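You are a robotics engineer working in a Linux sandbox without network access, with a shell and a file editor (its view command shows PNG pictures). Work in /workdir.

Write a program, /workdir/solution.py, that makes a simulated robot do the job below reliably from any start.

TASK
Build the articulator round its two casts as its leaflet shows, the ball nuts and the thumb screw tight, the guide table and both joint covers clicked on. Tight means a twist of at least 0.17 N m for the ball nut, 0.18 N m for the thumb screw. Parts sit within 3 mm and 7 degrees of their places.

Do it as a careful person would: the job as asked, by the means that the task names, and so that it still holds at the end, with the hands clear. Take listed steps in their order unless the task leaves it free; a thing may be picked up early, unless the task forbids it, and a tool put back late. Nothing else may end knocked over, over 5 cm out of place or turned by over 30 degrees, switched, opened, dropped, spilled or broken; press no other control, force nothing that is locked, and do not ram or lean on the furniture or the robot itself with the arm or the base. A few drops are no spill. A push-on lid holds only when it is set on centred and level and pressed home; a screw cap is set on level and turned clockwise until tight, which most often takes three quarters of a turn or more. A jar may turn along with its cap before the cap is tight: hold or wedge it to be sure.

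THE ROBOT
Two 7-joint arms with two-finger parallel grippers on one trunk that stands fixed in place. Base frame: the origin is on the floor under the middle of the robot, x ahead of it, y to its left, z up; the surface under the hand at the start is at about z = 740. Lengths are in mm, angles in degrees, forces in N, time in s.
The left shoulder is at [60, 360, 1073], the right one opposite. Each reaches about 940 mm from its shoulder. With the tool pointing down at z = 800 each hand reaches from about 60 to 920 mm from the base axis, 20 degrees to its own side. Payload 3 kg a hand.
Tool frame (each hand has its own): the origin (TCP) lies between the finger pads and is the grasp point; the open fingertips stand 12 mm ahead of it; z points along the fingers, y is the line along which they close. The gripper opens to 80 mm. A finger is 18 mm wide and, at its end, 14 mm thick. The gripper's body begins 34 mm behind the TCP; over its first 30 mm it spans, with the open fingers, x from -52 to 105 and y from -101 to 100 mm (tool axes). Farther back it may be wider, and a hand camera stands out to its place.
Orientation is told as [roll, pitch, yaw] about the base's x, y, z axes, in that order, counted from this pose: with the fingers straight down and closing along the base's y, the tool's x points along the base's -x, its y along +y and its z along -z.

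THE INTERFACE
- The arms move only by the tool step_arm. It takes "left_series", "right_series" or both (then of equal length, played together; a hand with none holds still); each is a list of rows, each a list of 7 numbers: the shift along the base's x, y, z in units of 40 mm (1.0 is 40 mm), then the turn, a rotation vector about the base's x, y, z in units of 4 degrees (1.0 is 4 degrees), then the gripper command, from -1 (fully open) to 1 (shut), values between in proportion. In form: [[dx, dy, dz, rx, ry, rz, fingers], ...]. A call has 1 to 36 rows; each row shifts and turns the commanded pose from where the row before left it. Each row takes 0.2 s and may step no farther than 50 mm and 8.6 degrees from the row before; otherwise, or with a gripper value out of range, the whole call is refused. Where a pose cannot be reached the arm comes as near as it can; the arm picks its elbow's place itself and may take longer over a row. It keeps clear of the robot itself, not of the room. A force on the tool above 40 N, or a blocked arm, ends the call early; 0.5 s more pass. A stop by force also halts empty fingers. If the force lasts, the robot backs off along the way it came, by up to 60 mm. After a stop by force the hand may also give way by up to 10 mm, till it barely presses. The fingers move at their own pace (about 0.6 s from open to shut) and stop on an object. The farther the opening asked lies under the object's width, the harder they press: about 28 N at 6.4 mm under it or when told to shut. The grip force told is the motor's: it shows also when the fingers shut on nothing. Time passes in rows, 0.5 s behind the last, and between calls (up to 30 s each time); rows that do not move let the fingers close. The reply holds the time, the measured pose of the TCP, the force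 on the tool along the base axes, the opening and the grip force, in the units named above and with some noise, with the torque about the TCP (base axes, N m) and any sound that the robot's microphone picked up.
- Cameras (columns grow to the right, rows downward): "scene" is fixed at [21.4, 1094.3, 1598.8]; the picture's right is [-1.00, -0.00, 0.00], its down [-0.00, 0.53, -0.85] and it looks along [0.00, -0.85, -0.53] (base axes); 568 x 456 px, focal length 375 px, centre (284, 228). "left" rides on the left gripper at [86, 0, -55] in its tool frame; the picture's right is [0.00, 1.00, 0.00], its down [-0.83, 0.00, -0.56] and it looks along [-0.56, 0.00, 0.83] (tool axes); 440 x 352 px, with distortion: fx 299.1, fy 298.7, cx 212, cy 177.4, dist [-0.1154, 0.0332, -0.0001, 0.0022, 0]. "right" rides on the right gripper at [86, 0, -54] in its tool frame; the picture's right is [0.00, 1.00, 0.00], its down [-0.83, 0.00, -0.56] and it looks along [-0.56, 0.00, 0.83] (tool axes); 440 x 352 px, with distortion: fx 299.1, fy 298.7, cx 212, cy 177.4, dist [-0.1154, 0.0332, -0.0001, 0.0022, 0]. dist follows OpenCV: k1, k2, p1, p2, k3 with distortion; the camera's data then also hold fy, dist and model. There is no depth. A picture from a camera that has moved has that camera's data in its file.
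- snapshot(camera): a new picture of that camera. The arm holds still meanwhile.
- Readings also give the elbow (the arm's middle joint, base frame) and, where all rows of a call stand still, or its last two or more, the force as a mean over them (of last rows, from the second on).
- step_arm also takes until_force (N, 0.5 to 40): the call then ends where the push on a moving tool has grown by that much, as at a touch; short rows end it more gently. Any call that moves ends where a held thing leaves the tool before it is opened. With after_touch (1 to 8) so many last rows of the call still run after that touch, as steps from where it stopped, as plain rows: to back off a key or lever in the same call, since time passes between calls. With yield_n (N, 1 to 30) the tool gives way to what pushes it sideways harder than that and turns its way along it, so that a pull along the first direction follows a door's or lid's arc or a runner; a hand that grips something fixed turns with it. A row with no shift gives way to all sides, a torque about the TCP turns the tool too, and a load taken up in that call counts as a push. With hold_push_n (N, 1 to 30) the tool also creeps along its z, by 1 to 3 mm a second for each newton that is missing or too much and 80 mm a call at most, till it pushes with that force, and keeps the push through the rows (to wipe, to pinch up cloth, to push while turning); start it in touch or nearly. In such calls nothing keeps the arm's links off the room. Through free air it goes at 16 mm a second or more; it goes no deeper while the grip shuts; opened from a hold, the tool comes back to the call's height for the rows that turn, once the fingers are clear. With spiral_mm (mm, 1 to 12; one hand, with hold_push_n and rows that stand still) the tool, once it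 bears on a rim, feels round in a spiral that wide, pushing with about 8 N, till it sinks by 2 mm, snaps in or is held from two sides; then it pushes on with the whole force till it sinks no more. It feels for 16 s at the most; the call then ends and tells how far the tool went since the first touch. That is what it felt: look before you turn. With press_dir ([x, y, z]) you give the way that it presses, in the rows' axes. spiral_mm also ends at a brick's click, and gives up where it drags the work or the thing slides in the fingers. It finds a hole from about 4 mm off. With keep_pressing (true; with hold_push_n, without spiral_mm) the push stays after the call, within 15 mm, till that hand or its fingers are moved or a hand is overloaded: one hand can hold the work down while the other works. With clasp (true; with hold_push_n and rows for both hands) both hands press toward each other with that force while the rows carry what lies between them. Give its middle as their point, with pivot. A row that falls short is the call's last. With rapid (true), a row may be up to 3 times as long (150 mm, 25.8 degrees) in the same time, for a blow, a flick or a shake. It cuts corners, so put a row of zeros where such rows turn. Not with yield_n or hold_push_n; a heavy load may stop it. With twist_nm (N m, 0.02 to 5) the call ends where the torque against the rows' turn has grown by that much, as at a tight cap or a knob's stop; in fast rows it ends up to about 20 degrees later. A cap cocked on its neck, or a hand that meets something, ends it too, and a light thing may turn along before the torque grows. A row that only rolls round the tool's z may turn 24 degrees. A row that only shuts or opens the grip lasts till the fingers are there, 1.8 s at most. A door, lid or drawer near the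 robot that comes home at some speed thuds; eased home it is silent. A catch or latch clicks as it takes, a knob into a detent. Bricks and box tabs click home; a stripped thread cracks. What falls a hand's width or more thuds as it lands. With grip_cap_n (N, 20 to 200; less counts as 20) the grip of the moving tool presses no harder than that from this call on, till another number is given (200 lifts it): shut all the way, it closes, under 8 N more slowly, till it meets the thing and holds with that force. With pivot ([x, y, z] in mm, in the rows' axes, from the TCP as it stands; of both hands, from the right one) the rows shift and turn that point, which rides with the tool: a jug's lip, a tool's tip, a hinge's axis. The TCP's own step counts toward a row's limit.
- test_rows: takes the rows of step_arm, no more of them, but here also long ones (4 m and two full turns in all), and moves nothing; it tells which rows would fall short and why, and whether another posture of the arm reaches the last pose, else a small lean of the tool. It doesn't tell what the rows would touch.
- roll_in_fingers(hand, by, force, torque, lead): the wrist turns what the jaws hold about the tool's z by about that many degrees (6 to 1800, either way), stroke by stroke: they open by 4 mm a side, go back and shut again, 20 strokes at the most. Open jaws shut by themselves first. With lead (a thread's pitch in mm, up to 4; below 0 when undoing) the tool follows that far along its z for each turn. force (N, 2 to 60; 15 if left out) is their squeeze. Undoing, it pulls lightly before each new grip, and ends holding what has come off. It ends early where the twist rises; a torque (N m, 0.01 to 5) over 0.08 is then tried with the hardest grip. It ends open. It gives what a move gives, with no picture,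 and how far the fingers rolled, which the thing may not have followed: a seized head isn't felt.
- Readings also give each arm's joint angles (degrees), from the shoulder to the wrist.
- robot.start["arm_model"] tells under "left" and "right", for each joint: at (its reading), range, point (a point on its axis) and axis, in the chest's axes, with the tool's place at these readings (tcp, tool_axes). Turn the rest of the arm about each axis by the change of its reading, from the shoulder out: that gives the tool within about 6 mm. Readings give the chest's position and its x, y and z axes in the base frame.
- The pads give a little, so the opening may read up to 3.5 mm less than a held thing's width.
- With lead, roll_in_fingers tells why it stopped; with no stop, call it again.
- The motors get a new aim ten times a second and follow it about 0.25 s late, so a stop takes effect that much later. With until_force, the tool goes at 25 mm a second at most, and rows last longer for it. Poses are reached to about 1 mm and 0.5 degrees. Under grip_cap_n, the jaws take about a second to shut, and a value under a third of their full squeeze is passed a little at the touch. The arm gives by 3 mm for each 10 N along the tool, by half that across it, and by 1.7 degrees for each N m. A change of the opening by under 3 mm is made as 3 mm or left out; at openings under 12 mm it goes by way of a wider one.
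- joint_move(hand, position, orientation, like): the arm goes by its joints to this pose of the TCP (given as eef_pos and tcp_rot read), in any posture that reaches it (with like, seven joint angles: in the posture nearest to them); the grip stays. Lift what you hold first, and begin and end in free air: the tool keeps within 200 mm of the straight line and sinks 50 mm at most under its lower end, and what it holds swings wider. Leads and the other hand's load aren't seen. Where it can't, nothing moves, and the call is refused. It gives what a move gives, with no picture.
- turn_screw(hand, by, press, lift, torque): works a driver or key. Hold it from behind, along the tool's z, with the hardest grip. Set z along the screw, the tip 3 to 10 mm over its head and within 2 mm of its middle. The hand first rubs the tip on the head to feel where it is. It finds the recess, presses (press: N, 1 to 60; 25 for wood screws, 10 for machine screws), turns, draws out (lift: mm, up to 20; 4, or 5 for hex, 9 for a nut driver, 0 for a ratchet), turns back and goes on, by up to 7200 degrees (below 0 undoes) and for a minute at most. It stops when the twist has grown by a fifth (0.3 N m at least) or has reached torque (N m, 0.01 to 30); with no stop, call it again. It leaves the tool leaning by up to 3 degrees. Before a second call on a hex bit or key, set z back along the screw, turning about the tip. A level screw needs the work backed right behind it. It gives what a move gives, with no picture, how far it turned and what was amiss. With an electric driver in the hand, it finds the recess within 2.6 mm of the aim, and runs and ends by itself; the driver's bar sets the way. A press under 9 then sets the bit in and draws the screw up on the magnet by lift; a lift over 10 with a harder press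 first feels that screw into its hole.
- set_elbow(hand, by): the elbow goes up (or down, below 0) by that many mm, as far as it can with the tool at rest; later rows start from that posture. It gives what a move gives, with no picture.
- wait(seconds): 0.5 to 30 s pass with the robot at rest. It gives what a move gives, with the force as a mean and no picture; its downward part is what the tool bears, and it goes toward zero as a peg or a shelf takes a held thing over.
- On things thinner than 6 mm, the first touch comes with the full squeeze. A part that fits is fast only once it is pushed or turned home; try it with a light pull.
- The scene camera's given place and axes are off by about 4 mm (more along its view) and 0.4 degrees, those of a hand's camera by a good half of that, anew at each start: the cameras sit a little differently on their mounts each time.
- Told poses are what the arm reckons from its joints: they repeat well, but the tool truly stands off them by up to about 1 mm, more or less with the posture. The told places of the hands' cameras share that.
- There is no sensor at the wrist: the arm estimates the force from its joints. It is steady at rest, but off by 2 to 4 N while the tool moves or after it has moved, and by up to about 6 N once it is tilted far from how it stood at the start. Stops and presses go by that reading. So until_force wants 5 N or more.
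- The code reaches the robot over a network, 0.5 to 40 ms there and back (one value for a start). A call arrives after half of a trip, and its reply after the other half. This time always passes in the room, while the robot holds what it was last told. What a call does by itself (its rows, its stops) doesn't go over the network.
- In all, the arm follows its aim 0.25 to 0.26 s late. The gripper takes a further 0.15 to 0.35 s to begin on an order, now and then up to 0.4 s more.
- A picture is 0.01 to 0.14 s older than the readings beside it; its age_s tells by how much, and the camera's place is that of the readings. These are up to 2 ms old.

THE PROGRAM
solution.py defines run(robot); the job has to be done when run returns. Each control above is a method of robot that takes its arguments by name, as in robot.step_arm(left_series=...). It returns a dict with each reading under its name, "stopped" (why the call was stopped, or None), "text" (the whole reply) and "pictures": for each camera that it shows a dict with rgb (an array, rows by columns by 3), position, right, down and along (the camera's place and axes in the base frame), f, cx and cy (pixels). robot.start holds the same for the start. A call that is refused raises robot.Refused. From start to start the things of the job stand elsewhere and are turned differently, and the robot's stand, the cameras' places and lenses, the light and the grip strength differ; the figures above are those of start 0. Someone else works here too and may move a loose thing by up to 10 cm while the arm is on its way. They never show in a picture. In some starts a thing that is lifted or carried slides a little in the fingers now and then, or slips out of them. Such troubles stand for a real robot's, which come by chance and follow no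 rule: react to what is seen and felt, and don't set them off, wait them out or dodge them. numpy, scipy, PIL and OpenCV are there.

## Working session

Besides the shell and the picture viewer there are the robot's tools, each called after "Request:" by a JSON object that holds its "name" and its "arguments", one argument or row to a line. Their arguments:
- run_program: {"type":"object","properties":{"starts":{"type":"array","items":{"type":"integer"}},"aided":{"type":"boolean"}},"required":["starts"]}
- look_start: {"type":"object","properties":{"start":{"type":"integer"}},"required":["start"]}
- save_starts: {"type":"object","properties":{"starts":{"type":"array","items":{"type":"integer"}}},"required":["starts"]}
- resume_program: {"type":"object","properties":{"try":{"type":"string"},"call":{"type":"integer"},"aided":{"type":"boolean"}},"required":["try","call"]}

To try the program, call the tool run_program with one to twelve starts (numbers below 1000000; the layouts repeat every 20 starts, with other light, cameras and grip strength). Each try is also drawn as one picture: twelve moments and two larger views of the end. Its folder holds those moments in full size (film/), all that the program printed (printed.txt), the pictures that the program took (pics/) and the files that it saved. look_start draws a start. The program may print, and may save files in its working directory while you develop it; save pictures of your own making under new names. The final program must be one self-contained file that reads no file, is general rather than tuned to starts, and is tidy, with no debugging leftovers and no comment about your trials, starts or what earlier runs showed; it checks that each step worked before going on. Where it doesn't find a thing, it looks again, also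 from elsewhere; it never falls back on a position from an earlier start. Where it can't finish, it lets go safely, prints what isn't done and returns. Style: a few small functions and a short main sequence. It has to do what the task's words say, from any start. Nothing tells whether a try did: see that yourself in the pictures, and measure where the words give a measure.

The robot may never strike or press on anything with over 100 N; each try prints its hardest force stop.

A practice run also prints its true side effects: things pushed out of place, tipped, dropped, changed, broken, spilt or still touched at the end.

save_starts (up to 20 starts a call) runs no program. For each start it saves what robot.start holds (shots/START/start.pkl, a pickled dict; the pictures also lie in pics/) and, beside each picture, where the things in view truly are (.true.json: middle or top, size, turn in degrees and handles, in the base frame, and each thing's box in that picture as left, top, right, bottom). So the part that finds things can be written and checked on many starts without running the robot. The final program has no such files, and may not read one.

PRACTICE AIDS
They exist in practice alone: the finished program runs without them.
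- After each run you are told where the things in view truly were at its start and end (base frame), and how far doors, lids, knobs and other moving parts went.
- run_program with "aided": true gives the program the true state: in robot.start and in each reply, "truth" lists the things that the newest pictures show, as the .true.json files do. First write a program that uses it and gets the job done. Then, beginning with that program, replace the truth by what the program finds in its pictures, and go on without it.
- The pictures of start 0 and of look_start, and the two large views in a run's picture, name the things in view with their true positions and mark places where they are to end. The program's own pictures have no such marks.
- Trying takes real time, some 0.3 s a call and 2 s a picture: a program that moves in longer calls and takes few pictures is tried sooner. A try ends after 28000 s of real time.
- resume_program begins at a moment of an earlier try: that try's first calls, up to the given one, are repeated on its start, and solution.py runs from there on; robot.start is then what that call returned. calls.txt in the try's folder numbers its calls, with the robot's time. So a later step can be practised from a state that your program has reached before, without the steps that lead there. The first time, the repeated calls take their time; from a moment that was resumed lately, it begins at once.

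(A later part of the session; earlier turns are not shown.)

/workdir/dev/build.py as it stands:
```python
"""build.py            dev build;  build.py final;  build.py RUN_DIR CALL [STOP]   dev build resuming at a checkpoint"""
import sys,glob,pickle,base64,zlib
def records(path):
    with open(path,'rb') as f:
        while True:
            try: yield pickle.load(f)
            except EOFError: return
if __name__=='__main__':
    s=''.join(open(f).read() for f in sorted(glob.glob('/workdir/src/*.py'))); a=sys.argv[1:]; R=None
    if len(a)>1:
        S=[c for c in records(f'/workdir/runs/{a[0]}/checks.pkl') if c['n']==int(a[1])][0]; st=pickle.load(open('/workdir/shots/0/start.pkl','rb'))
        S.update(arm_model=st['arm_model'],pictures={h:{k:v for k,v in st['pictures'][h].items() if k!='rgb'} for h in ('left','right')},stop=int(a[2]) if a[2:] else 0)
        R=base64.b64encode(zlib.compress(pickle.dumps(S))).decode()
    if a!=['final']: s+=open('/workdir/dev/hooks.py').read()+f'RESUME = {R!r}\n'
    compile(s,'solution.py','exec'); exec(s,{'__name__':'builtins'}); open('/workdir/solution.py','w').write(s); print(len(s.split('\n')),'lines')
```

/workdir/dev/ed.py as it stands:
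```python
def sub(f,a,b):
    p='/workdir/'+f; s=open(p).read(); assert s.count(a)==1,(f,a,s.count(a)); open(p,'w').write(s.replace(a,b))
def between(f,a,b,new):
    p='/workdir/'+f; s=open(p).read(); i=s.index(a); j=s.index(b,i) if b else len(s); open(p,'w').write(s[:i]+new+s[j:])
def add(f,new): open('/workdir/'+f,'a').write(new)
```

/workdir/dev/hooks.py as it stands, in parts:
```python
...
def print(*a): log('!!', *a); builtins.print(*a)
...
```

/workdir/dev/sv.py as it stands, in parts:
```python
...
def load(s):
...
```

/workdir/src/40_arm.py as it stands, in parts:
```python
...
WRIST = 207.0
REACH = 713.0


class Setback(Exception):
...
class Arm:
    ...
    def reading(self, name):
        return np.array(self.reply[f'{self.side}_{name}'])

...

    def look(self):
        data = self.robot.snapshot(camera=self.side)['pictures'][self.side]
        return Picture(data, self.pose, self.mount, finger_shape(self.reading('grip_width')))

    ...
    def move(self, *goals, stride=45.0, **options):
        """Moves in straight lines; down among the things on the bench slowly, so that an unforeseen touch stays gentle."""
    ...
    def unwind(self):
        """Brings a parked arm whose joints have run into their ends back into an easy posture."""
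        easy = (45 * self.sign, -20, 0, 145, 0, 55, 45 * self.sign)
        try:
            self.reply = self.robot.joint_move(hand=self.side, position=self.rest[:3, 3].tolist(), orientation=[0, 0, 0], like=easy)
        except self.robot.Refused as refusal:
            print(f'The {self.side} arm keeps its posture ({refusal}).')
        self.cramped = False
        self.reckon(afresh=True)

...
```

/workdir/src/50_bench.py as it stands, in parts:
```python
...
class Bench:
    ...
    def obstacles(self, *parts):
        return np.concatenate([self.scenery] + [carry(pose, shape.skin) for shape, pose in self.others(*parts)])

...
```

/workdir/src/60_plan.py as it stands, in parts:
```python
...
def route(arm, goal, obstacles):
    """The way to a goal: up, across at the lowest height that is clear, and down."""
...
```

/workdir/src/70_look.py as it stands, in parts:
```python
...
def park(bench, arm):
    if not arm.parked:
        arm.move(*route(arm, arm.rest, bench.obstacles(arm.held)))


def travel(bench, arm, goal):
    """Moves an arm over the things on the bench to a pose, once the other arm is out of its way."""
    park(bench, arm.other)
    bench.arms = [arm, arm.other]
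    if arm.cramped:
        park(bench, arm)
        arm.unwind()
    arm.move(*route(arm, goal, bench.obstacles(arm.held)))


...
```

```bash
cd /workdir && cat src/50_bench.py src/60_plan.py src/25_kinds.py; cat dev/t_joint.py; ls runs | tail -20; df -h . | tail -1; free -m; nproc
```

```text
# ---------------------------------------------------------------- what is known of the bench

@dataclass(eq=False)
class Part:
    kind: Kind
    seat: np.ndarray = None
    pose: np.ndarray = None
    built: bool = False
    attached: bool = False  # whether it has been started on its thread

    @property
    def centre(self):
        return carry(self.pose, self.kind.shape.middle)


def all_turns(pose, period):
    return [pose @ turn('z', yaw) for yaw in range(0, 360, period or 15)]


@lru_cache(maxsize=4)
def assembled(parts):
    """The parts in their seats, as one thing."""
    shape = Shape()
    for part in parts:
        shape.join(part.kind.shape, part.seat[:3, 3])
    return Kind('articulator', shape, list({colour for part in parts for colour in part.kind.colours}), 360)


class Bench:
    def __init__(self, arms):
        self.arms = arms   # the one at work comes first
        self.gauge = None  # the arm whose camera last measured the lower frame
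        self.base = Part(LOWER_FRAME, np.eye(4), built=True)
        self.parts = [Part(kind, shift(*seat)) for kind, seat in LEAFLET]
        self.things = [Part(RACK), self.base, *self.parts]
        self.scenery = np.zeros((0, 3))
        self.back = (0,), (np.inf,)

    @property
    def built(self):
        return tuple(thing for thing in self.things if thing.built)

    def others(self, *parts):
        return [(thing.kind.shape, thing.pose) for thing in self.things if thing not in parts and thing.pose is not None]

    def obstacles(self, *parts):
        return np.concatenate([self.scenery] + [carry(pose, shape.skin) for shape, pose in self.others(*parts)])

    def obstacles_to_come(self, part):
        """What will stand about when it is the part's turn."""
        earlier = self.parts[:self.parts.index(part)]
        built = [carry(self.base.pose @ other.seat, other.kind.shape.skin) for other in earlier]
        return np.concatenate([self.obstacles(part, *earlier), *built])

    def note(self, part, pose):
        """Takes down a part's pose. What is built goes along with the lower frame."""
        for thing in self.parts:
            if part is self.base and thing.built:
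                thing.pose = pose @ inv(part.pose) @ thing.pose
        part.pose = pose

    def before_leaflets(self, pose):
        ys, xs = self.back
        return pose[0, 3] < xs[abs(np.subtract(ys, pose[1, 3])).argmin()] - 2

    def search(self, overview, part):
        """Looks for a part in an overview; for one that has gone astray also on the articulator. Returns whether it shows."""
        things, kind = self.built if part is self.base else (part,), part.kind
        if part is self.base:
            kind = assembled(things)
        elif part.pose is not None and norm((part.centre - self.base.centre)[:2]) < 200:
            floors = {17, part.seat[2, 3], *(thing.kind.shape.heights(thing.seat)[1] for thing in self.built[-5:])}
            kind = replace(kind, rests=[*kind.rests, *itertools.product({tilt for tilt, _ in kind.rests}, floors)])
        merit, pose = overview.find(kind, self.others(*things), self.before_leaflets, CERTAIN if part.pose is None else 1)
        if merit > CREDIBLE:
            self.note(part, pose)
        return merit > CREDIBLE

    def chart(self, pictures):
        """Finds the leaflets, the parts that aren't built in yet, and what else stands about."""
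        overview = Overview(pictures, (200, -704), (1000, 576))
        self.back = overview.grid[0, :, 1], overview.leaflet_foot
        wanted = [thing for thing in self.things if thing is self.base or not thing.built]
        for thing in wanted:
            thing.pose = thing.pose if thing.built else None
        for thing in sorted(wanted, key=lambda thing: -thing.kind.shape.radius):
            self.search(overview, thing)
        self.scenery = np.r_[overview.leaflets(), overview.clutter(self.others())]

    def neighbours(self, part, within):
        """The other loose parts that lie within a distance of a part."""
        loose = [other for other in self.parts if other is not part and other.pose is not None and not other.built]
        return [other for other in loose
                if part.kind.shape.distance(carry(inv(part.pose) @ other.pose, other.kind.shape.skin)).min() < within]

    def misfit(self, part):
        """How far a part is from its seat, in mm and in degrees."""
        error, period = inv(self.base.pose @ part.seat) @ part.pose, part.kind.period
        middle = part.kind.shape.middle
        return norm(carry(error, middle) - middle), np.hypot(tilt_of(error), wrap(yaw_of(error), period) if period else 0)

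    def sits(self, part):
        """Whether a part is in its seat, or on its way down its thread or catch."""
        distance, angle = self.misfit(part)
        return distance < 13 if part.attached else distance < np.hypot(2.7, part.kind.proud) and angle < 5.5

    def seats(self, part):
        return all_turns(self.base.pose @ part.seat @ shift(z=part.kind.proud), part.kind.period)

    def spare_places(self, part):
        """Poses at which a part can be put aside, with room all round and in easy reach of both arms."""
        if part.kind is PIN:  # it stands only in its rack
            return all_turns(part.pose, 0)
        spots = np.array(list(itertools.product(range(380, 580, 15), range(-330, 391, 15))))
        room = cKDTree(self.obstacles(part)[:, :2]).query(spots)[0] - part.kind.shape.radius
        spot = spots[np.argmax(np.minimum(room, 70) - 0.05 * norm(spots - part.centre[:2]))]
        return all_turns(shift(*spot) @ resting(part.kind.shape, part.kind.rests[0][0], 0), 15)


# ---------------------------------------------------------------- planning

MEETING = np.array([430.0, 0.0, 1000.0])


@dataclass(eq=False)
class Grip:
    tool: np.ndarray  # the tool's pose in the part's axes
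    width: float
    lean: float
    cost: float


@lru_cache(maxsize=None)
def grips(kind):
    found = []
    for rank, (x, y, z, yaw, back, width) in enumerate(kind.holds):
        for spin, lean in itertools.product(range(0, 360, 180 if kind.period else 15), range(-175, 181, 5)):
            tool = shift(x, y, z) @ turn('z', yaw + spin) @ DOWN @ turn('y', lean) @ shift(z=-back)
            askew = abs(wrap(lean, 90))
            found.append(Grip(tool, width, lean, 0.03 * rank + 5 * bool(askew) + 0.05 * askew))
    return found


def clearance(shape, pose, points):
    near = points[norm(points - carry(pose, shape.middle)) < shape.radius + 15]
    return shape.distance(carry(inv(pose), near)).min(initial=15)


def finger_room(tool, width, points):
    """The hand's margin from a part between its fingers and from points around it, and the opening that gives it."""
    openings = [min(round(width + extra), WIDE) for extra in (20, 12, 7)]
    return max((min((opening - width) / 2, clearance(hand_shape(opening), tool, points)), opening) for opening in openings)


def crowding(margin):
    return 25 / margin - 2.5 if margin > 0.5 else np.inf


def cheapest(options, extra):
    """The least sum of an option's cost and its extra cost, which is slow to work out; and that option."""
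    best = np.inf, None
    for cost, option in sorted(options, key=itemgetter(0)):
        if cost < best[0]:
            best = min(best, (cost + extra(option), option), key=itemgetter(0))
    return best


def need(choice, reason):
    cost, option = choice
    if cost == np.inf:
        raise Setback(reason)
    return option


def beside_meeting(arm):
    return tool_pose(MEETING + (0, 220 * arm.sign, 0), -30 * arm.sign)


def meeting(giver, grip, receiver, other):
    """The cost and the giver's pose for a handover in which both hands lean alike toward each other."""
    lean = np.arccos(np.clip(grip.tool[:3, 2] @ other.tool[:3, 2], -1, 1)) / 2
    options = []
    for heading in range(0, 360, 10):
        taking = tool_pose(MEETING, heading, (-receiver.sign * lean, 0, 0))
        giving = taking @ inv(other.tool) @ grip.tool
        unlike = norm(giving[:3, 2] - taking[:3, 2] * (1, -1, 1))
        options.append((20 * unlike + giver.strain(giving) + receiver.strain(taking), giving))
    return min(options, key=itemgetter(0))


def route(arm, goal, obstacles):
    """The way to a goal: up, across at the lowest height that is clear, and down."""
    bodies = [(hand_shape(round(float(arm.reading('grip_width')))), np.eye(4)), (hand_shape(arm.opening), np.eye(4))]
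    if arm.held:
        bodies[1] = arm.held.kind.shape, inv(arm.grip.tool)
    for height in np.arange(np.clip(max(arm.aim[2, 3], goal[2, 3]), BENCH + 90, 1060), 1075, 15):
        up, over = (arm.in_reach(raised(pose, height)) for pose in (arm.aim, goal))
        if all(clearance(shape, pose @ offset, obstacles) > 12
               for pose in arm.line(up, over, 25) for shape, offset in bodies):
            break
    return [pose for pose, end in ((up, arm.aim), (over, goal)) if pose[2, 3] > end[2, 3] + 1] + [goal]


class Planner:
    """Chooses the arms and the grips for bringing a part to its seat, or for putting it aside."""

    def __init__(self, bench, part, aside=False, obstacles=None):
        self.part, self.arms, self.aside = part, bench.arms, aside
        self.entry = 24 if aside else part.kind.entry - part.kind.proud
        self.places = bench.spare_places(part) if aside else bench.seats(part)
        self.most_tilt = 50 if aside else 5 if part.kind in THREADED else 21
        self.obstacles = bench.obstacles(part) if obstacles is None else obstacles
        self.rooms, self.passes = {}, {}

    def room(self, tool, width):
        key = (tool.round(2) + 0).tobytes(), width
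        if key not in self.rooms:
            lowest = hand_shape(width).heights(tool)[0]
            self.rooms[key] = finger_room(tool, width, self.obstacles[self.obstacles[:, 2] > lowest - 0.5])
        return self.rooms[key]

    def tightness(self, arm, tool, width):
        return crowding(min(self.room(tool, width)[0], (norm(self.obstacles - arm.forearm_end(tool)).min() - 65) / 2))

    def final_tilt(self, grip):
        return tilt_of(self.places[0] @ grip.tool @ DOWN)

    def turns_over(self, grip):
        return self.final_tilt(grip) > 60

    def placing(self, arm, grip):
        """The cost and the best of the places for an arm that holds the part in a grip."""
        if self.final_tilt(grip) > self.most_tilt:
            return np.inf, None
        return cheapest([(arm.strain(place @ grip.tool), place) for place in self.places],
                        lambda place: self.tightness(arm, place @ grip.tool, grip.width))

    def passing(self, grip, receiver, giver=None):
        """The cost and the grip with which the receiver best takes the part over from the other hand."""
        hand = carry(grip.tool, hand_shape(grip.width).skin)

        def extra(other):
            cost = crowding(finger_room(other.tool, other.width, hand)[0]) + self.fouling(other)
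            if cost < np.inf:
                cost += self.placing(receiver, other)[0] + (meeting(giver, grip, receiver, other)[0] if giver else 0)
            return cost
        return cheapest([(other.cost + 5 * abs(other.tool[:3, 1] @ grip.tool[:3, 1]), other)
                         for other in grips(self.part.kind) if other.lean % 180 == 0 and self.final_tilt(other) < 1], extra)

    def fouling(self, grip):
        return 0 if clearance(hand_shape(min(grip.width + 10, WIDE)), grip.tool, self.part.kind.shape.skin) > 0 else np.inf

    def takings(self):
        """The grips that suit the way the part lies, each raised so that the hand stays above what it lies on."""
        floor = self.part.kind.shape.heights(self.part.pose)[0]
        for grip in grips(self.part.kind):
            tool = self.part.pose @ grip.tool
            tilt, skew = tilt_of(tool @ DOWN), abs(tool[2, 1])
            if tilt < 50 and skew < 0.35:
                lift = max(floor + 1.5 - hand_shape(grip.width).heights(tool)[0], 0)
                if lift < 4.5:
                    yield replace(grip, tool=inv(self.part.pose) @ shift(z=lift) @ tool,
                                  cost=grip.cost + 0.1 * tilt + 20 * skew + lift)

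    def onward(self, arm, grip):
        """The cost of getting the part to its place from a grip, by way of the other hand if it must be turned over."""
        if not self.turns_over(grip):
            return self.placing(arm, grip)[0]
        key = arm, grip.width, grip.lean
        if key not in self.passes:
            self.passes[key] = self.passing(grip, arm.other)[0]
        return self.passes[key]

    def taking(self):
        """The cost, and the arm and grip with which to pick the part up. The arm at work is preferred."""
        def extra(option):
            arm, grip = option
            cost = self.tightness(arm, self.part.pose @ grip.tool, grip.width) + self.fouling(grip)
            return cost + self.onward(arm, grip) if cost < np.inf else cost
        return cheapest([(grip.cost + arm.strain(self.part.pose @ grip.tool) + rank, (arm, grip))
                         for grip in self.takings() for rank, arm in enumerate(self.arms)], extra)


# ---------------------------------------------------------------- the kinds of things

BENCH = 740.0
# Colours as multiples of the bench's grey.
STEEL, WHITE, BLACK = (1.15, 1.15, 1.18), (1.42, 1.38, 1.34), (0.25, 0.25, 0.25)
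RED, PINK, BLUE = (1.1, 0.36, 0.33), (1.11, 0.54, 0.6), (0.33, 0.54, 0.88)
YELLOW, MINT, TEAL = (1.19, 0.98, 0.48), (0.86, 1.02, 0.89), (0.34, 0.8, 0.78)
BRASS, WOOD, MAT = (0.91, 0.76, 0.45), (0.9, 0.7, 0.46), (0.29, 0.49, 0.41)


@dataclass(eq=False)
class Kind:
    name: str
    shape: Shape
    colours: list
    period: int = 0         # the turn about z after which it is the same again; 0 if it is round
    holds: tuple = ()       # where to pinch it: x, y, z, the tool's yaw, how far back the TCP stays, the width
    entry: float = 8        # how far above its seat it begins to meet the other parts
    rests: tuple = ((0, 0),)  # the ways it can lie, the usual one first: its turn about x and its height above the bench
    squeeze: float = 200    # the hardest grip that it bears
    proud: float = 0        # how far above its seat it rests until it is screwed or clicked home


LOWER_FRAME = Kind('lower frame', lower_frame_shape(), [STEEL], 360)
UPPER_FRAME = Kind('upper frame', upper_frame_shape(), [STEEL], 360,
                   [(0, 18, 5, 90, 8.5, 42), (0, 2, 5, 90, 8.5, 41), (0, 32, 5, 90, 8.5, 43)], 13)
CROSSBAR = Kind('crossbar', crossbar_shape(), [STEEL], 180, [(x, 0, 5, 0, 8.5, 22) for x in (24, -24, 30, -30, 0, 12, -12)], 20)
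LOWER_PLATE = Kind('blue plate', lower_plate_shape(), [BLUE], 180, [(0, 0, 5, yaw, 8.5, 57.5) for yaw in range(0, 180, 15)])
UPPER_PLATE = Kind('red plate', upper_plate_shape(), [RED], 180, LOWER_PLATE.holds)
LOWER_CAST = Kind('lower cast', lower_cast_shape(), [YELLOW], 360, [(0, 5, 16, 90, 3, 66), (0, -0.8, 16, 0, 3, 59.5)])
UPPER_CAST = Kind('upper cast', upper_cast_shape(), [WHITE, MINT], 360, [(0, 0, 28, yaw, 8, 55.5) for yaw in range(0, 180, 15)])
# The wax cracks if it is squeezed across its arch, so it is taken by its wall.
WAX_WALL = [(22.8, 4, 76), (20.7, -3, 72), (24.8, 12, 79), (18.3, -9.3, 61), (15.5, -13.6, 50), (11.5, -17, 36),
            (7.5, -19.2, 22), (3.5, -20.2, 10), (0, -20.5, 0)]
WAX = Kind('wax bite', wax_shape(), [PINK], 360,
           [(side * x, y, 5, side * yaw, 8, 16) for x, y, yaw in WAX_WALL for side in (1, -1)], squeeze=20)
GUIDE = Kind('guide table', guide_shape(), [WHITE], 0, [(0, 0, 14, 0, 8.5, 30)], 10,
             [(0, 0), (0, 10), (40, 0), (93, 0), (180, 0)], proud=1.2)
PILLAR = Kind('pillar', pillar_shape(), [BLACK], 0, [(0, 0, 58, 0, 6, 17), (0, 0, 20, 0, 5, 17)], 86,
              [(0, 26), (0, 0), (90, 0)])
NUT = Kind('ball nut', nut_shape(), [BRASS], 0, [(0, 0, 6, 0, 9, 25)], 10, [(0, 0), (90, 0), (127, 0)], proud=5.8)
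PIN = Kind('incisal pin', pin_shape(), [RED], 0, [(0, 0, 111, 0, 3, 15), (0, 0, 70, 0, 8, 6)], 88, [(0, 4), (88, 0)])
SCREW = Kind('thumb screw', screw_shape(), [BLACK], 0, [(0, 0, 31, 0, 3, 28), (0, 0, 7, 0, 3, 6)], 18,
             list(itertools.product((180, 65, 93), (0, 10))), proud=6)
COVER = Kind('joint cover', cover_shape(), [TEAL], 0, [(0, 0, 7, 0, 7.5, 24)], 4, [(0, 0), (90, 0)], proud=1.3)
RACK = Kind('pillar rack', rack_shape(), [WOOD], 180)
THREADED, CLICKED = (NUT, SCREW), (GUIDE, COVER)

# The leaflet's order, with each part's seat in the lower frame's axes.
LEAFLET = [(LOWER_PLATE, (0, 0, 17)), (GUIDE, (*FRONT_HOLE, 8)), (LOWER_CAST, (0, 0, 26)), (WAX, (0, -0.8, 57)),
           (UPPER_CAST, (0, 0, 62.4)), (UPPER_PLATE, (0, 0, 95.4)), *[(PILLAR, (*post, 17)) for post in POSTS],
           (CROSSBAR, (0, 60, 83)), *[(NUT, (*post, 93)) for post in POSTS], (UPPER_FRAME, (0, 0, 104.4)),
           (PIN, (*FRONT_HOLE, 27)), (SCREW, (0, 0, 96.4)), *[(COVER, (*post, 115)) for post in POSTS]]
exec(open('/workdir/dev/rec.py').read())
for run in sys.argv[1:]:
    J=list(records(f'/workdir/runs/{run}/joints.pkl'))
    for side in ('left','right'):
        K=[j for j in J if j[1]==side]; Q=np.array([j[3] for j in K]); tw=np.array([j[5] for j in K]); e=Q[:,6]+45+tw*(-1 if side=='left' else 1)
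        print(run,side,Q.min(0).round(),Q.max(0).round(),'j7 model err',e.min().round(),e.max().round())
        if len(sys.argv)==2:
            last=Q[0]*9
            for j in K:
                if abs(j[3]-last)[[0,2]].max()>30: print('   ',j[0],j[2][:3,3].round(),f'tilt {tilt_of(j[2]@DOWN):.0f} tw {j[5]:.0f}',j[3].round(),j[4].round()); last=j[3]
029_start58
029_start59
030_start16
030_start24
030_start4
030_start6
031_start4
032_start16
033_start100
033_start101
033_start102
033_start103
033_start104
033_start105
033_start106
033_start107
033_start108
033_start109
033_start110
033_start111
/dev/vda        252G  2.9G   79G   4% /
               total        used        free      shared  buff/cache   available
Mem:            3987         296        3770          13          90        3691
Swap:              0           0           0
2
```

```bash
cd /workdir; OMP_NUM_THREADS=1 python3 dev/t_joint.py 033_start106 | cut -c1-170 | head -70; python3 -c "
import pickle;s=pickle.load(open('shots/0/start.pkl','rb'));print(s['arm_model']['left']['range'],s['arm_model']['right']['range'])"
```

```text
033_start106 left [-151.  -24.  -20.   63.  -58.   -2. -157.] [ 21.  99. 124. 155.  12.  82.  89.] j7 model err -1.0 71.0
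    2 [424. 290. 970.] tilt 24 tw 52 [  5.  -8.   4. 141.   4.  71.   6.] [  96.  351. 1398.]
    20 [ 331.  640. 1010.] tilt 0 tw -1 [-46. -23.   0. 152.   0.  51. -46.] [  28.  326. 1396.]
    451 [574. -96. 974.] tilt 1 tw 116 [  4.  40.  48.  90. -31.  64.  89.] [ 299.  282. 1281.]
    455 [ 331.  641. 1010.] tilt 0 tw -1 [-151.   64.  113.  147.  -57.   80.   -2.] [-140.  556. 1241.]
    465 [ 430.   45. 1000.] tilt 90 tw -41 [-72.  99.  73. 155. -32.   6. -17.] [ 232.  628. 1000.]
    474 [430. 221. 999.] tilt 0 tw 36 [-103.   36.  124.  150.  -35.   58.   18.] [  95.  519. 1356.]
    475 [574. -97. 900.] tilt 0 tw 3 [  1.  49.  52.  91. -43.  61. -18.] [ 331.  289. 1240.]
    636 [ 329.  640. 1009.] tilt 0 tw -1 [-26. -24. -20. 152. -10.  51. -38.] [  -6.  358. 1393.]
033_start106 right [ -32.  -96. -114.   61.  -74.    1. -176.] [156.  66.  27. 161.  37.  86.  59.] j7 model err -23.0 56.0
    1 [ 330. -641. 1010.] tilt 0 tw 1 [-18. -26. -28. 152. -15.  52. -35.] [ -20. -374. 1389.]
    23 [ 424. -280.  970.] tilt 24 tw -53 [  6.  -8.   5. 141.   5.  70.   7.] [  97. -349. 1397.]
    33 [ 759. -440.  974.] tilt 20 tw 143 [ -32.   27.   27.  106.  -17.   31. -176.] [ 258. -438. 1321.]
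    39 [ 579. -104.  930.] tilt 0 tw -2 [ 10.  16.  17. 120.  -7.  44. -39.] [ 218. -308. 1354.]
    56 [ 580. -102.  930.] tilt 0 tw -101 [ 46.  17. -21. 120.   8.  45.  50.] [ 195. -260. 1353.]
    100 [ 706. -196.  753.] tilt 0 tw 63 [  16.   48.   -2.   97.    2.   36. -110.] [ 339. -284. 1225.]
    130 [ 580. -103.  930.] tilt 0 tw -101 [ 50.  17. -24. 120.  10.  45.  49.] [ 193. -255. 1353.]
    429 [574. -96. 944.] tilt 0 tw -102 [ 82.  25. -58. 119.  28.  50.  38.] [ 153. -196. 1340.]
    433 [ 737. -379.  923.] tilt 0 tw 1 [ 34.  40. -43.  95.  32.  58. -64.] [ 299. -267. 1275.]
    439 [503. -86. 981.] tilt 0 tw 5 [ 70.   2. -39. 130.   2.  48. -51.] [ 135. -304. 1386.]
    450 [ 330. -640. 1010.] tilt 0 tw 1 [ 28. -62. -67. 147. -56.  79.  -3.] [-138. -551. 1249.]
    456 [ 722. -116.  837.] tilt 0 tw 85 [ 154.  -74. -110.   84.  -71.   72.  -98.] [ 373. -430. 1133.]
    462 [ 429. -220. 1000.] tilt 0 tw -35 [ 87. -46. -64. 149. -46.  65.  26.] [ 122. -568. 1317.]
    463 [ 429.  -30. 1000.] tilt 90 tw -48 [ 112.  -96. -103.  156.  -14.    1.   59.] [ 253. -619. 1022.]
    472 [ 429. -222. 1000.] tilt 0 tw -35 [ 86. -46. -64. 149. -45.  65.  25.] [ 120. -567. 1318.]
    473 [ 329. -642. 1010.] tilt 0 tw 2 [ 32. -71. -68. 146. -61.  86.   1.] [-147. -577. 1203.]
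[[-164.0, 164.0], [-99.0, 99.0], [-164.0, 164.0], [6.0, 174.0], [-164.0, 164.0], [-33.0, 179.0], [-209.0, 119.0]] [[-164.0, 164.0], [-99.0, 99.0], [-164.0, 164.0], [6.0, 174.0], [-164.0, 164.0], [-33.0, 179.0], [-209.0, 119.0]]
```

```bash
cd /workdir && cat > /tmp/e.py <<'EOF'
exec(open('/workdir/dev/ed.py').read())
sub('src/40_arm.py','''        """Brings a parked arm whose joints have run into their ends back into an easy posture."""
        easy = (45 * self.sign, -20, 0, 145, 0, 55, 45 * self.sign)
''','''        """Brings a parked arm whose shoulder has wound itself up back into an easy posture."""
''')
sub('src/40_arm.py','orientation=[0, 0, 0], like=easy)','orientation=[0, 0, 0],\n                                               like=EASY_POSTURE)')
sub('src/40_arm.py','REACH = 713.0\n','REACH = 713.0\nEASY_POSTURE = [-45, -23, 0, 152, 0, 51, -45]\n')
sub('src/40_arm.py','''    def look(self):''','''    @property
    def windup(self):
        return abs(self.reading('joint angles')[2])

    def look(self):''')
sub('src/70_look.py','''        arm.move(*route(arm, arm.rest, bench.obstacles(arm.held)))
''','''        arm.move(*route(arm, arm.rest, bench.obstacles(arm.held)))
        if arm.cramped or arm.windup > 40:
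            arm.unwind()
''')
sub('src/70_look.py','''    if arm.cramped:
        park(bench, arm)
        arm.unwind()
''','''    if arm.cramped or arm.windup > 80 and not arm.held:
        park(bench, arm)
''')
EOF
python3 /tmp/e.py && OMP_NUM_THREADS=1 python3 dev/build.py
```

```text
1802 lines
```

Request:
{"name": "run_program", "arguments": {
  "starts": [120,121,122,123,24,125,127,133],
  "aided": true
}}

```text
start 120: the program ran to its end; ended at 1104 s after 672 calls; force stops 0; side effects: none; picture: runs/034_start120/film.png
truly, at the start (base frame, mm): lower articulator frame middle [580.0, -136.0, 791.0], turned -94.0 degrees; articulator pillar middle [725.0, -296.0, 799.0], turned -88.0 degrees; articulator pillar middle [727.0, -345.0, 799.0], turned -88.0 degrees; articulator crossbar middle [670.0, 45.0, 745.0], turned -90.0 degrees; lower mounting plate middle [435.0, -67.0, 747.0], turned -177.0 degrees; mounted lower cast middle [638.0, -301.0, 757.0], turned -43.0 degrees; wax bite record middle [806.0, -395.0, 744.0], turned 76.0 degrees; mounted upper cast middle [580.0, -400.0, 759.0], turned -100.0 degrees; upper mounting plate middle [531.0, -266.0, 745.0], turned -64.0 degrees; upper articulator frame middle [552.0, 65.0, 745.0], turned -98.0 degrees; incisal pin middle [727.0, -394.0, 804.0], turned -88.0 degrees; ball nut middle [440.0, -232.0, 752.0], turned 10.0 degrees; incisal guide table middle [732.0, 74.0, 749.0], turned 179.0 degrees; thumb screw middle [638.0, -19.0, 750.0], turned -21.0 degrees; bridge mould middle [495.0, -500.0, 753.0], turned -90.0 degrees; bridge mould middle [582.0, -500.0, 753.0], turned -90.0 degrees
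truly, at the end (base frame, mm): lower articulator frame middle [575.0, -127.0, 791.0], turned -102.0 degrees; articulator pillar middle [652.0, -87.0, 790.0], turned -71.0 degrees; articulator pillar middle [630.0, -194.0, 790.0], turned -62.0 degrees; articulator crossbar middle [641.0, -140.0, 828.0], turned -101.0 degrees; lower mounting plate middle [582.0, -129.0, 764.0], turned 78.0 degrees; mounted lower cast middle [582.0, -129.0, 783.0], turned -101.0 degrees; wax bite record middle [581.0, -129.0, 801.0], turned -102.0 degrees; mounted upper cast middle [581.0, -129.0, 821.0], turned -103.0 degrees; upper mounting plate middle [582.0, -129.0, 840.0], turned -103.0 degrees; upper articulator frame middle [576.0, -127.0, 849.0], turned -101.0 degrees; incisal pin middle [512.0, -114.0, 827.0], turned -56.0 degrees; ball nut middle [630.0, -194.0, 845.0], turned -170.0 degrees; ball nut middle [652.0, -87.0, 845.0], turned 13.0 degrees; incisal guide table middle [512.0, -114.0, 758.0], turned 151.0 degrees; thumb screw middle [582.0, -129.0, 854.0], turned -94.0 degrees; joint cover middle [652.0, -86.0, 862.0], turned 84.0 degrees
The articulator is built.

start 121: the program ran to its end; ended at 1097 s after 707 calls; force stops 0; side effects: none; picture: runs/034_start121/film.png
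truly, at the start (base frame, mm): lower articulator frame middle [574.0, 21.0, 791.0], turned 88.0 degrees; articulator pillar middle [671.0, -160.0, 799.0], turned -91.0 degrees; articulator pillar middle [671.0, -210.0, 799.0], turned -91.0 degrees; articulator crossbar middle [681.0, 195.0, 745.0], turned -87.0 degrees; lower mounting plate middle [403.0, 4.0, 747.0], turned 25.0 degrees; mounted lower cast middle [521.0, -115.0, 757.0], turned 27.0 degrees; wax bite record middle [727.0, -78.0, 744.0], turned -77.0 degrees; mounted upper cast middle [503.0, -256.0, 759.0], turned 42.0 degrees; upper mounting plate middle [373.0, -199.0, 745.0], turned -167.0 degrees; upper articulator frame middle [556.0, 197.0, 745.0], turned -92.0 degrees; incisal pin middle [670.0, -259.0, 804.0], turned -91.0 degrees; ball nut middle [743.0, 10.0, 752.0], turned 173.0 degrees; incisal guide table middle [672.0, -93.0, 749.0], turned -89.0 degrees; thumb screw middle [830.0, -253.0, 758.0], turned 0.0 degrees; joint cover middle [627.0, 306.0, 747.0], turned -119.0 degrees; joint cover middle [432.0, 94.0, 747.0], turned 67.0 degrees
truly, at the end (base frame, mm): lower articulator frame middle [569.0, 17.0, 791.0], turned 86.0 degrees; mounted lower cast middle [563.0, 17.0, 783.0], turned 85.0 degrees; wax bite record middle [563.0, 17.0, 801.0], turned 84.0 degrees; mounted upper cast middle [562.0, 17.0, 821.0], turned 81.0 degrees; upper mounting plate middle [561.0, 17.0, 840.0], turned -99.0 degrees; upper articulator frame middle [567.0, 17.0, 849.0], turned 86.0 degrees; incisal pin middle [632.0, 13.0, 827.0], turned -72.0 degrees; incisal guide table middle [633.0, 13.0, 758.0], turned -4.0 degrees; thumb screw middle [561.0, 17.0, 854.0], turned -12.0 degrees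; joint cover middle [497.0, -34.0, 862.0], turned -170.0 degrees; joint cover middle [504.0, 76.0, 862.0], turned 42.0 degrees; flask clamp base middle [550.0, -605.0, 771.0], turned -90.0 degrees; lower flask half middle [495.0, -453.0, 755.0], turned -90.0 degrees; lower flask half middle [582.0, -453.0, 755.0], turned -90.0 degrees; pressure plate middle [642.0, -605.0, 750.0], turned -90.0 degrees; bridge mould middle [495.0, -350.0, 753.0], turned -90.0 degrees
Blue plate: the hand met something on its way.
The articulator is built.

start 122: the program ran to its end; ended at 1088 s after 661 calls; force stops 0; side effects: none; picture: runs/034_start122/film.png
truly, at the start (base frame, mm): lower articulator frame middle [579.0, -75.0, 791.0], turned -91.0 degrees; articulator pillar middle [717.0, -224.0, 799.0], turned -105.0 degrees; articulator pillar middle [704.0, -272.0, 799.0], turned -105.0 degrees; articulator crossbar middle [641.0, 124.0, 745.0], turned -91.0 degrees; lower mounting plate middle [391.0, -161.0, 747.0], turned 122.0 degrees; wax bite record middle [714.0, -139.0, 744.0], turned 76.0 degrees; mounted upper cast middle [587.0, -199.0, 759.0], turned -93.0 degrees; upper mounting plate middle [445.0, -267.0, 745.0], turned 30.0 degrees; upper articulator frame middle [531.0, 102.0, 745.0], turned -92.0 degrees; incisal pin middle [691.0, -319.0, 804.0], turned -105.0 degrees; ball nut middle [410.0, -44.0, 752.0], turned -25.0 degrees; incisal guide table middle [440.0, -107.0, 749.0], turned 36.0 degrees; joint cover middle [703.0, 141.0, 747.0], turned 167.0 degrees; joint cover middle [465.0, -56.0, 747.0], turned -93.0 degrees; numbered cast base middle [690.0, 290.0, 757.0], turned -90.0 degrees; pillar rack middle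 [704.0, -272.0, 763.0], turned -105.0 degrees
truly, at the end (base frame, mm): lower articulator frame middle [579.0, -74.0, 791.0], turned -95.0 degrees; articulator pillar middle [651.0, -25.0, 790.0], turned -88.0 degrees; articulator pillar middle [642.0, -134.0, 790.0], turned -53.0 degrees; articulator crossbar middle [646.0, -80.0, 828.0], turned -95.0 degrees; lower mounting plate middle [587.0, -75.0, 764.0], turned 85.0 degrees; mounted lower cast middle [587.0, -75.0, 783.0], turned -95.0 degrees; wax bite record middle [586.0, -75.0, 801.0], turned -96.0 degrees; mounted upper cast middle [586.0, -75.0, 821.0], turned -98.0 degrees; upper mounting plate middle [587.0, -76.0, 840.0], turned 81.0 degrees; upper articulator frame middle [580.0, -74.0, 849.0], turned -95.0 degrees; incisal pin middle [515.0, -68.0, 827.0], turned -75.0 degrees; ball nut middle [642.0, -134.0, 845.0], turned -22.0 degrees; ball nut middle [651.0, -25.0, 845.0], turned 150.0 degrees; incisal guide table middle [515.0, -68.0, 758.0], turned 1.0 degrees; thumb screw middle [587.0, -76.0, 854.0], turned -99.0 degrees; joint cover middle [641.0, -135.0, 862.0], turned 138.0 degrees
The articulator is built.

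start 123: the program ran to its end; ended at 1095 s after 671 calls; force stops 0; side effects: none; picture: runs/034_start123/film.png
truly, at the start (base frame, mm): lower articulator frame middle [573.0, -76.0, 791.0], turned -86.0 degrees; articulator pillar middle [731.0, -237.0, 799.0], turned -90.0 degrees; articulator pillar middle [731.0, -287.0, 799.0], turned -90.0 degrees; articulator crossbar middle [659.0, 88.0, 745.0], turned -94.0 degrees; lower mounting plate middle [616.0, -311.0, 747.0], turned 50.0 degrees; mounted lower cast middle [612.0, -205.0, 757.0], turned 103.0 degrees; wax bite record middle [709.0, -159.0, 744.0], turned -84.0 degrees; mounted upper cast middle [346.0, -159.0, 759.0], turned 44.0 degrees; upper mounting plate middle [463.0, -254.0, 745.0], turned 74.0 degrees; upper articulator frame middle [542.0, 158.0, 745.0], turned 176.0 degrees; incisal pin middle [730.0, -336.0, 804.0], turned -90.0 degrees; ball nut middle [751.0, 176.0, 752.0], turned -134.0 degrees; incisal guide table middle [731.0, -184.0, 755.0], turned 140.0 degrees; joint cover middle [724.0, -82.0, 747.0], turned -116.0 degrees; joint cover middle [434.0, -94.0, 747.0], turned 3.0 degrees; bridge mould middle [495.0, -400.0, 753.0], turned -90.0 degrees
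truly, at the end (base frame, mm): lower articulator frame middle [575.0, -52.0, 791.0], turned -109.0 degrees; articulator pillar middle [657.0, -22.0, 790.0], turned -87.0 degrees; articulator pillar middle [621.0, -126.0, 790.0], turned -55.0 degrees; articulator crossbar middle [639.0, -74.0, 828.0], turned -109.0 degrees; lower mounting plate middle [583.0, -55.0, 764.0], turned 71.0 degrees; mounted lower cast middle [582.0, -55.0, 783.0], turned -107.0 degrees; wax bite record middle [582.0, -55.0, 801.0], turned -107.0 degrees; mounted upper cast middle [582.0, -55.0, 821.0], turned -108.0 degrees; upper mounting plate middle [583.0, -55.0, 840.0], turned 72.0 degrees; upper articulator frame middle [576.0, -53.0, 849.0], turned -108.0 degrees; incisal pin middle [515.0, -32.0, 827.0], turned -48.0 degrees; ball nut middle [622.0, -126.0, 845.0], turned 145.0 degrees; ball nut middle [657.0, -21.0, 845.0], turned 127.0 degrees; incisal guide table middle [514.0, -32.0, 758.0], turned 17.0 degrees; thumb screw middle [583.0, -55.0, 854.0], turned -53.0 degrees; joint cover middle [622.0, -126.0, 862.0], turned -50.0 degrees
Upper cast: the upper cast is not where it lay.
The articulator is built.

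start 24: the program ran to its end; ended at 1023 s after 628 calls; force stops 0; side effects: none; picture: runs/034_start24/film.png
truly, at the start (base frame, mm): lower articulator frame middle [581.0, -52.0, 791.0], turned -94.0 degrees; articulator pillar middle [680.0, -227.0, 799.0], turned -94.0 degrees; articulator pillar middle [677.0, -277.0, 799.0], turned -94.0 degrees; articulator crossbar middle [661.0, 125.0, 745.0], turned -87.0 degrees; lower mounting plate middle [727.0, -106.0, 747.0], turned -133.0 degrees; mounted lower cast middle [585.0, -195.0, 757.0], turned -74.0 degrees; wax bite record middle [430.0, 10.0, 744.0], turned 138.0 degrees; mounted upper cast middle [571.0, -293.0, 759.0], turned -97.0 degrees; upper articulator frame middle [541.0, 161.0, 745.0], turned -90.0 degrees; incisal pin middle [673.0, -325.0, 804.0], turned -94.0 degrees; incisal guide table middle [692.0, 188.0, 749.0], turned -126.0 degrees; thumb screw middle [769.0, 130.0, 758.0], turned -33.0 degrees; numbered cast base middle [690.0, 340.0, 757.0], turned -90.0 degrees; pillar rack middle [677.0, -277.0, 763.0], turned -94.0 degrees; bridge mould middle [582.0, -400.0, 753.0], turned -90.0 degrees; molar die middle [650.0, 472.0, 760.0], turned -90.0 degrees
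truly, at the end (base frame, mm): lower articulator frame middle [587.0, -44.0, 791.0], turned -102.0 degrees; articulator crossbar middle [653.0, -58.0, 828.0], turned -102.0 degrees; mounted lower cast middle [595.0, -45.0, 783.0], turned -102.0 degrees; wax bite record middle [594.0, -44.0, 801.0], turned -102.0 degrees; mounted upper cast middle [595.0, -44.0, 821.0], turned -104.0 degrees; upper articulator frame middle [588.0, -44.0, 849.0], turned -102.0 degrees; incisal pin middle [524.0, -30.0, 827.0], turned -76.0 degrees; ball nut middle [642.0, -112.0, 845.0], turned -48.0 degrees; thumb screw middle [595.0, -45.0, 854.0], turned -6.0 degrees; joint cover middle [641.0, -112.0, 862.0], turned 92.0 degrees; lower flask half middle [495.0, -503.0, 755.0], turned -90.0 degrees; flask clamp base middle [550.0, -655.0, 771.0], turned -90.0 degrees; lower flask half middle [582.0, -503.0, 755.0], turned -90.0 degrees; bridge mould middle [495.0, -400.0, 753.0], turned -90.0 degrees; pressure plate middle [642.0, -655.0, 750.0], turned -90.0 degrees; incisor section middle [652.0, 514.0, 763.0], turned -90.0 degrees
The articulator is built.

start 125: the program ran to its end; ended at 988 s after 623 calls; force stops 0; side effects: none; picture: runs/034_start125/film.png
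truly, at the start (base frame, mm): lower articulator frame middle [687.0, -75.0, 791.0], turned -89.0 degrees; articulator pillar middle [815.0, -268.0, 799.0], turned -97.0 degrees; articulator pillar middle [810.0, -318.0, 799.0], turned -97.0 degrees; articulator crossbar middle [770.0, 95.0, 745.0], turned -90.0 degrees; lower mounting plate middle [543.0, -188.0, 747.0], turned -47.0 degrees; mounted lower cast middle [706.0, -210.0, 757.0], turned 149.0 degrees; wax bite record middle [830.0, -175.0, 744.0], turned -168.0 degrees; mounted upper cast middle [695.0, -339.0, 759.0], turned -85.0 degrees; upper mounting plate middle [520.0, -304.0, 745.0], turned 105.0 degrees; upper articulator frame middle [652.0, 127.0, 745.0], turned -96.0 degrees; incisal pin middle [804.0, -366.0, 804.0], turned -97.0 degrees; incisal guide table middle [831.0, -103.0, 749.0], turned -139.0 degrees; thumb screw middle [833.0, 220.0, 758.0], turned 93.0 degrees; joint cover middle [560.0, 16.0, 747.0], turned -4.0 degrees; numbered cast base middle [790.0, 290.0, 757.0], turned -90.0 degrees; bridge mould middle [595.0, -450.0, 753.0], turned -90.0 degrees
truly, at the end (base frame, mm): lower articulator frame middle [701.0, -64.0, 791.0], turned -104.0 degrees; articulator pillar middle [753.0, -133.0, 790.0], turned -53.0 degrees; articulator crossbar middle [766.0, -80.0, 828.0], turned -104.0 degrees; mounted lower cast middle [707.0, -65.0, 783.0], turned -104.0 degrees; wax bite record middle [706.0, -65.0, 801.0], turned -106.0 degrees; mounted upper cast middle [707.0, -66.0, 821.0], turned -106.0 degrees; upper mounting plate middle [707.0, -66.0, 840.0], turned 73.0 degrees; upper articulator frame middle [701.0, -64.0, 849.0], turned -104.0 degrees; incisal pin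 middle [637.0, -49.0, 827.0], turned -62.0 degrees; ball nut middle [753.0, -133.0, 845.0], turned 57.0 degrees; incisal guide table middle [638.0, -49.0, 758.0], turned -105.0 degrees; thumb screw middle [707.0, -66.0, 854.0], turned -174.0 degrees; joint cover middle [779.0, -26.0, 862.0], turned 54.0 degrees; joint cover middle [753.0, -133.0, 862.0], turned -29.0 degrees; lower flask half middle [595.0, -553.0, 755.0], turned -90.0 degrees; flask clamp base middle [650.0, -705.0, 771.0], turned -90.0 degrees
The articulator is built.

start 127: the program ran to its end; ended at 1040 s after 660 calls; force stops 0; side effects: none; picture: runs/034_start127/film.png
truly, at the start (base frame, mm): lower articulator frame middle [581.0, -40.0, 791.0], turned -88.0 degrees; articulator pillar middle [719.0, -206.0, 799.0], turned -91.0 degrees; articulator pillar middle [718.0, -256.0, 799.0], turned -91.0 degrees; articulator crossbar middle [671.0, 166.0, 745.0], turned -88.0 degrees; lower mounting plate middle [361.0, -41.0, 747.0], turned 118.0 degrees; mounted lower cast middle [501.0, -204.0, 757.0], turned 32.0 degrees; wax bite record middle [713.0, -131.0, 744.0], turned -84.0 degrees; mounted upper cast middle [408.0, -351.0, 759.0], turned -58.0 degrees; upper mounting plate middle [619.0, -213.0, 745.0], turned -137.0 degrees; upper articulator frame middle [551.0, 143.0, 745.0], turned -92.0 degrees; incisal pin middle [717.0, -304.0, 804.0], turned -91.0 degrees; incisal guide table middle [726.0, -103.0, 755.0], turned -41.0 degrees; thumb screw middle [583.0, 191.0, 758.0], turned 96.0 degrees; joint cover middle [479.0, 230.0, 747.0], turned -83.0 degrees; joint cover middle [434.0, -119.0, 747.0], turned -110.0 degrees; pillar rack middle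 [718.0, -256.0, 763.0], turned -91.0 degrees
truly, at the end (base frame, mm): lower articulator frame middle [594.0, -21.0, 791.0], turned -98.0 degrees; articulator pillar middle [653.0, -86.0, 790.0], turned -53.0 degrees; articulator crossbar middle [661.0, -32.0, 828.0], turned -98.0 degrees; mounted lower cast middle [600.0, -22.0, 783.0], turned -98.0 degrees; wax bite record middle [600.0, -22.0, 801.0], turned -98.0 degrees; mounted upper cast middle [601.0, -22.0, 821.0], turned -98.0 degrees; upper articulator frame middle [595.0, -21.0, 849.0], turned -99.0 degrees; incisal pin middle [530.0, -11.0, 827.0], turned -58.0 degrees; ball nut middle [652.0, -85.0, 845.0], turned 157.0 degrees; incisal guide table middle [530.0, -12.0, 758.0], turned -28.0 degrees; thumb screw middle [602.0, -22.0, 854.0], turned 147.0 degrees; joint cover middle [669.0, 24.0, 862.0], turned -95.0 degrees; joint cover middle [652.0, -85.0, 862.0], turned -122.0 degrees; lower flask half middle [495.0, -503.0, 755.0], turned -90.0 degrees; flask clamp base middle [550.0, -655.0, 771.0], turned -90.0 degrees; lower flask half middle [582.0, -503.0, 755.0], turned -90.0 degrees
Ball nut: the ball nut is not where it lay.
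The articulator is built.

start 133: the program ran to its end; ended at 1122 s after 680 calls; force stops 0; side effects: none; picture: runs/034_start133/film.png
truly, at the start (base frame, mm): lower articulator frame middle [672.0, 4.0, 791.0], turned -85.0 degrees; articulator pillar middle [822.0, -150.0, 799.0], turned -90.0 degrees; articulator pillar middle [822.0, -200.0, 799.0], turned -90.0 degrees; articulator crossbar middle [776.0, 194.0, 745.0], turned -89.0 degrees; lower mounting plate middle [595.0, -172.0, 747.0], turned -87.0 degrees; mounted lower cast middle [681.0, -140.0, 757.0], turned -95.0 degrees; wax bite record middle [822.0, -58.0, 744.0], turned -93.0 degrees; mounted upper cast middle [682.0, -229.0, 759.0], turned -94.0 degrees; upper mounting plate middle [484.0, -173.0, 745.0], turned 84.0 degrees; upper articulator frame middle [603.0, 232.0, 745.0], turned -52.0 degrees; incisal pin middle [822.0, -249.0, 804.0], turned -90.0 degrees; ball nut middle [523.0, 24.0, 752.0], turned -116.0 degrees; ball nut middle [584.0, -241.0, 752.0], turned -102.0 degrees; incisal guide table middle [771.0, 195.0, 759.0], turned -57.0 degrees; thumb screw middle [782.0, -192.0, 758.0], turned -35.0 degrees; joint cover middle [823.0, 250.0, 747.0], turned -119.0 degrees
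truly, at the end (base frame, mm): lower articulator frame middle [670.0, 5.0, 791.0], turned -88.0 degrees; articulator pillar middle [740.0, -47.0, 790.0], turned -22.0 degrees; articulator pillar middle [735.0, 63.0, 790.0], turned -80.0 degrees; articulator crossbar middle [738.0, 8.0, 828.0], turned -87.0 degrees; lower mounting plate middle [678.0, 5.0, 764.0], turned -88.0 degrees; mounted lower cast middle [678.0, 5.0, 783.0], turned -88.0 degrees; wax bite record middle [676.0, 4.0, 801.0], turned -89.0 degrees; mounted upper cast middle [677.0, 4.0, 821.0], turned -90.0 degrees; upper mounting plate middle [678.0, 4.0, 840.0], turned 89.0 degrees; upper articulator frame middle [671.0, 5.0, 849.0], turned -88.0 degrees; incisal pin middle [606.0, 1.0, 827.0], turned -59.0 degrees; ball nut middle [740.0, -47.0, 845.0], turned -143.0 degrees; ball nut middle [736.0, 63.0, 845.0], turned -58.0 degrees; incisal guide table middle [606.0, 2.0, 758.0], turned -3.0 degrees; thumb screw middle [678.0, 4.0, 854.0], turned 29.0 degrees; joint cover middle [735.0, 62.0, 862.0], turned -163.0 degrees
Blue plate: stopped in row 6 (right hand): the held thing left the tool; the commanded pose is now the measured one.
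The articulator is built.
```

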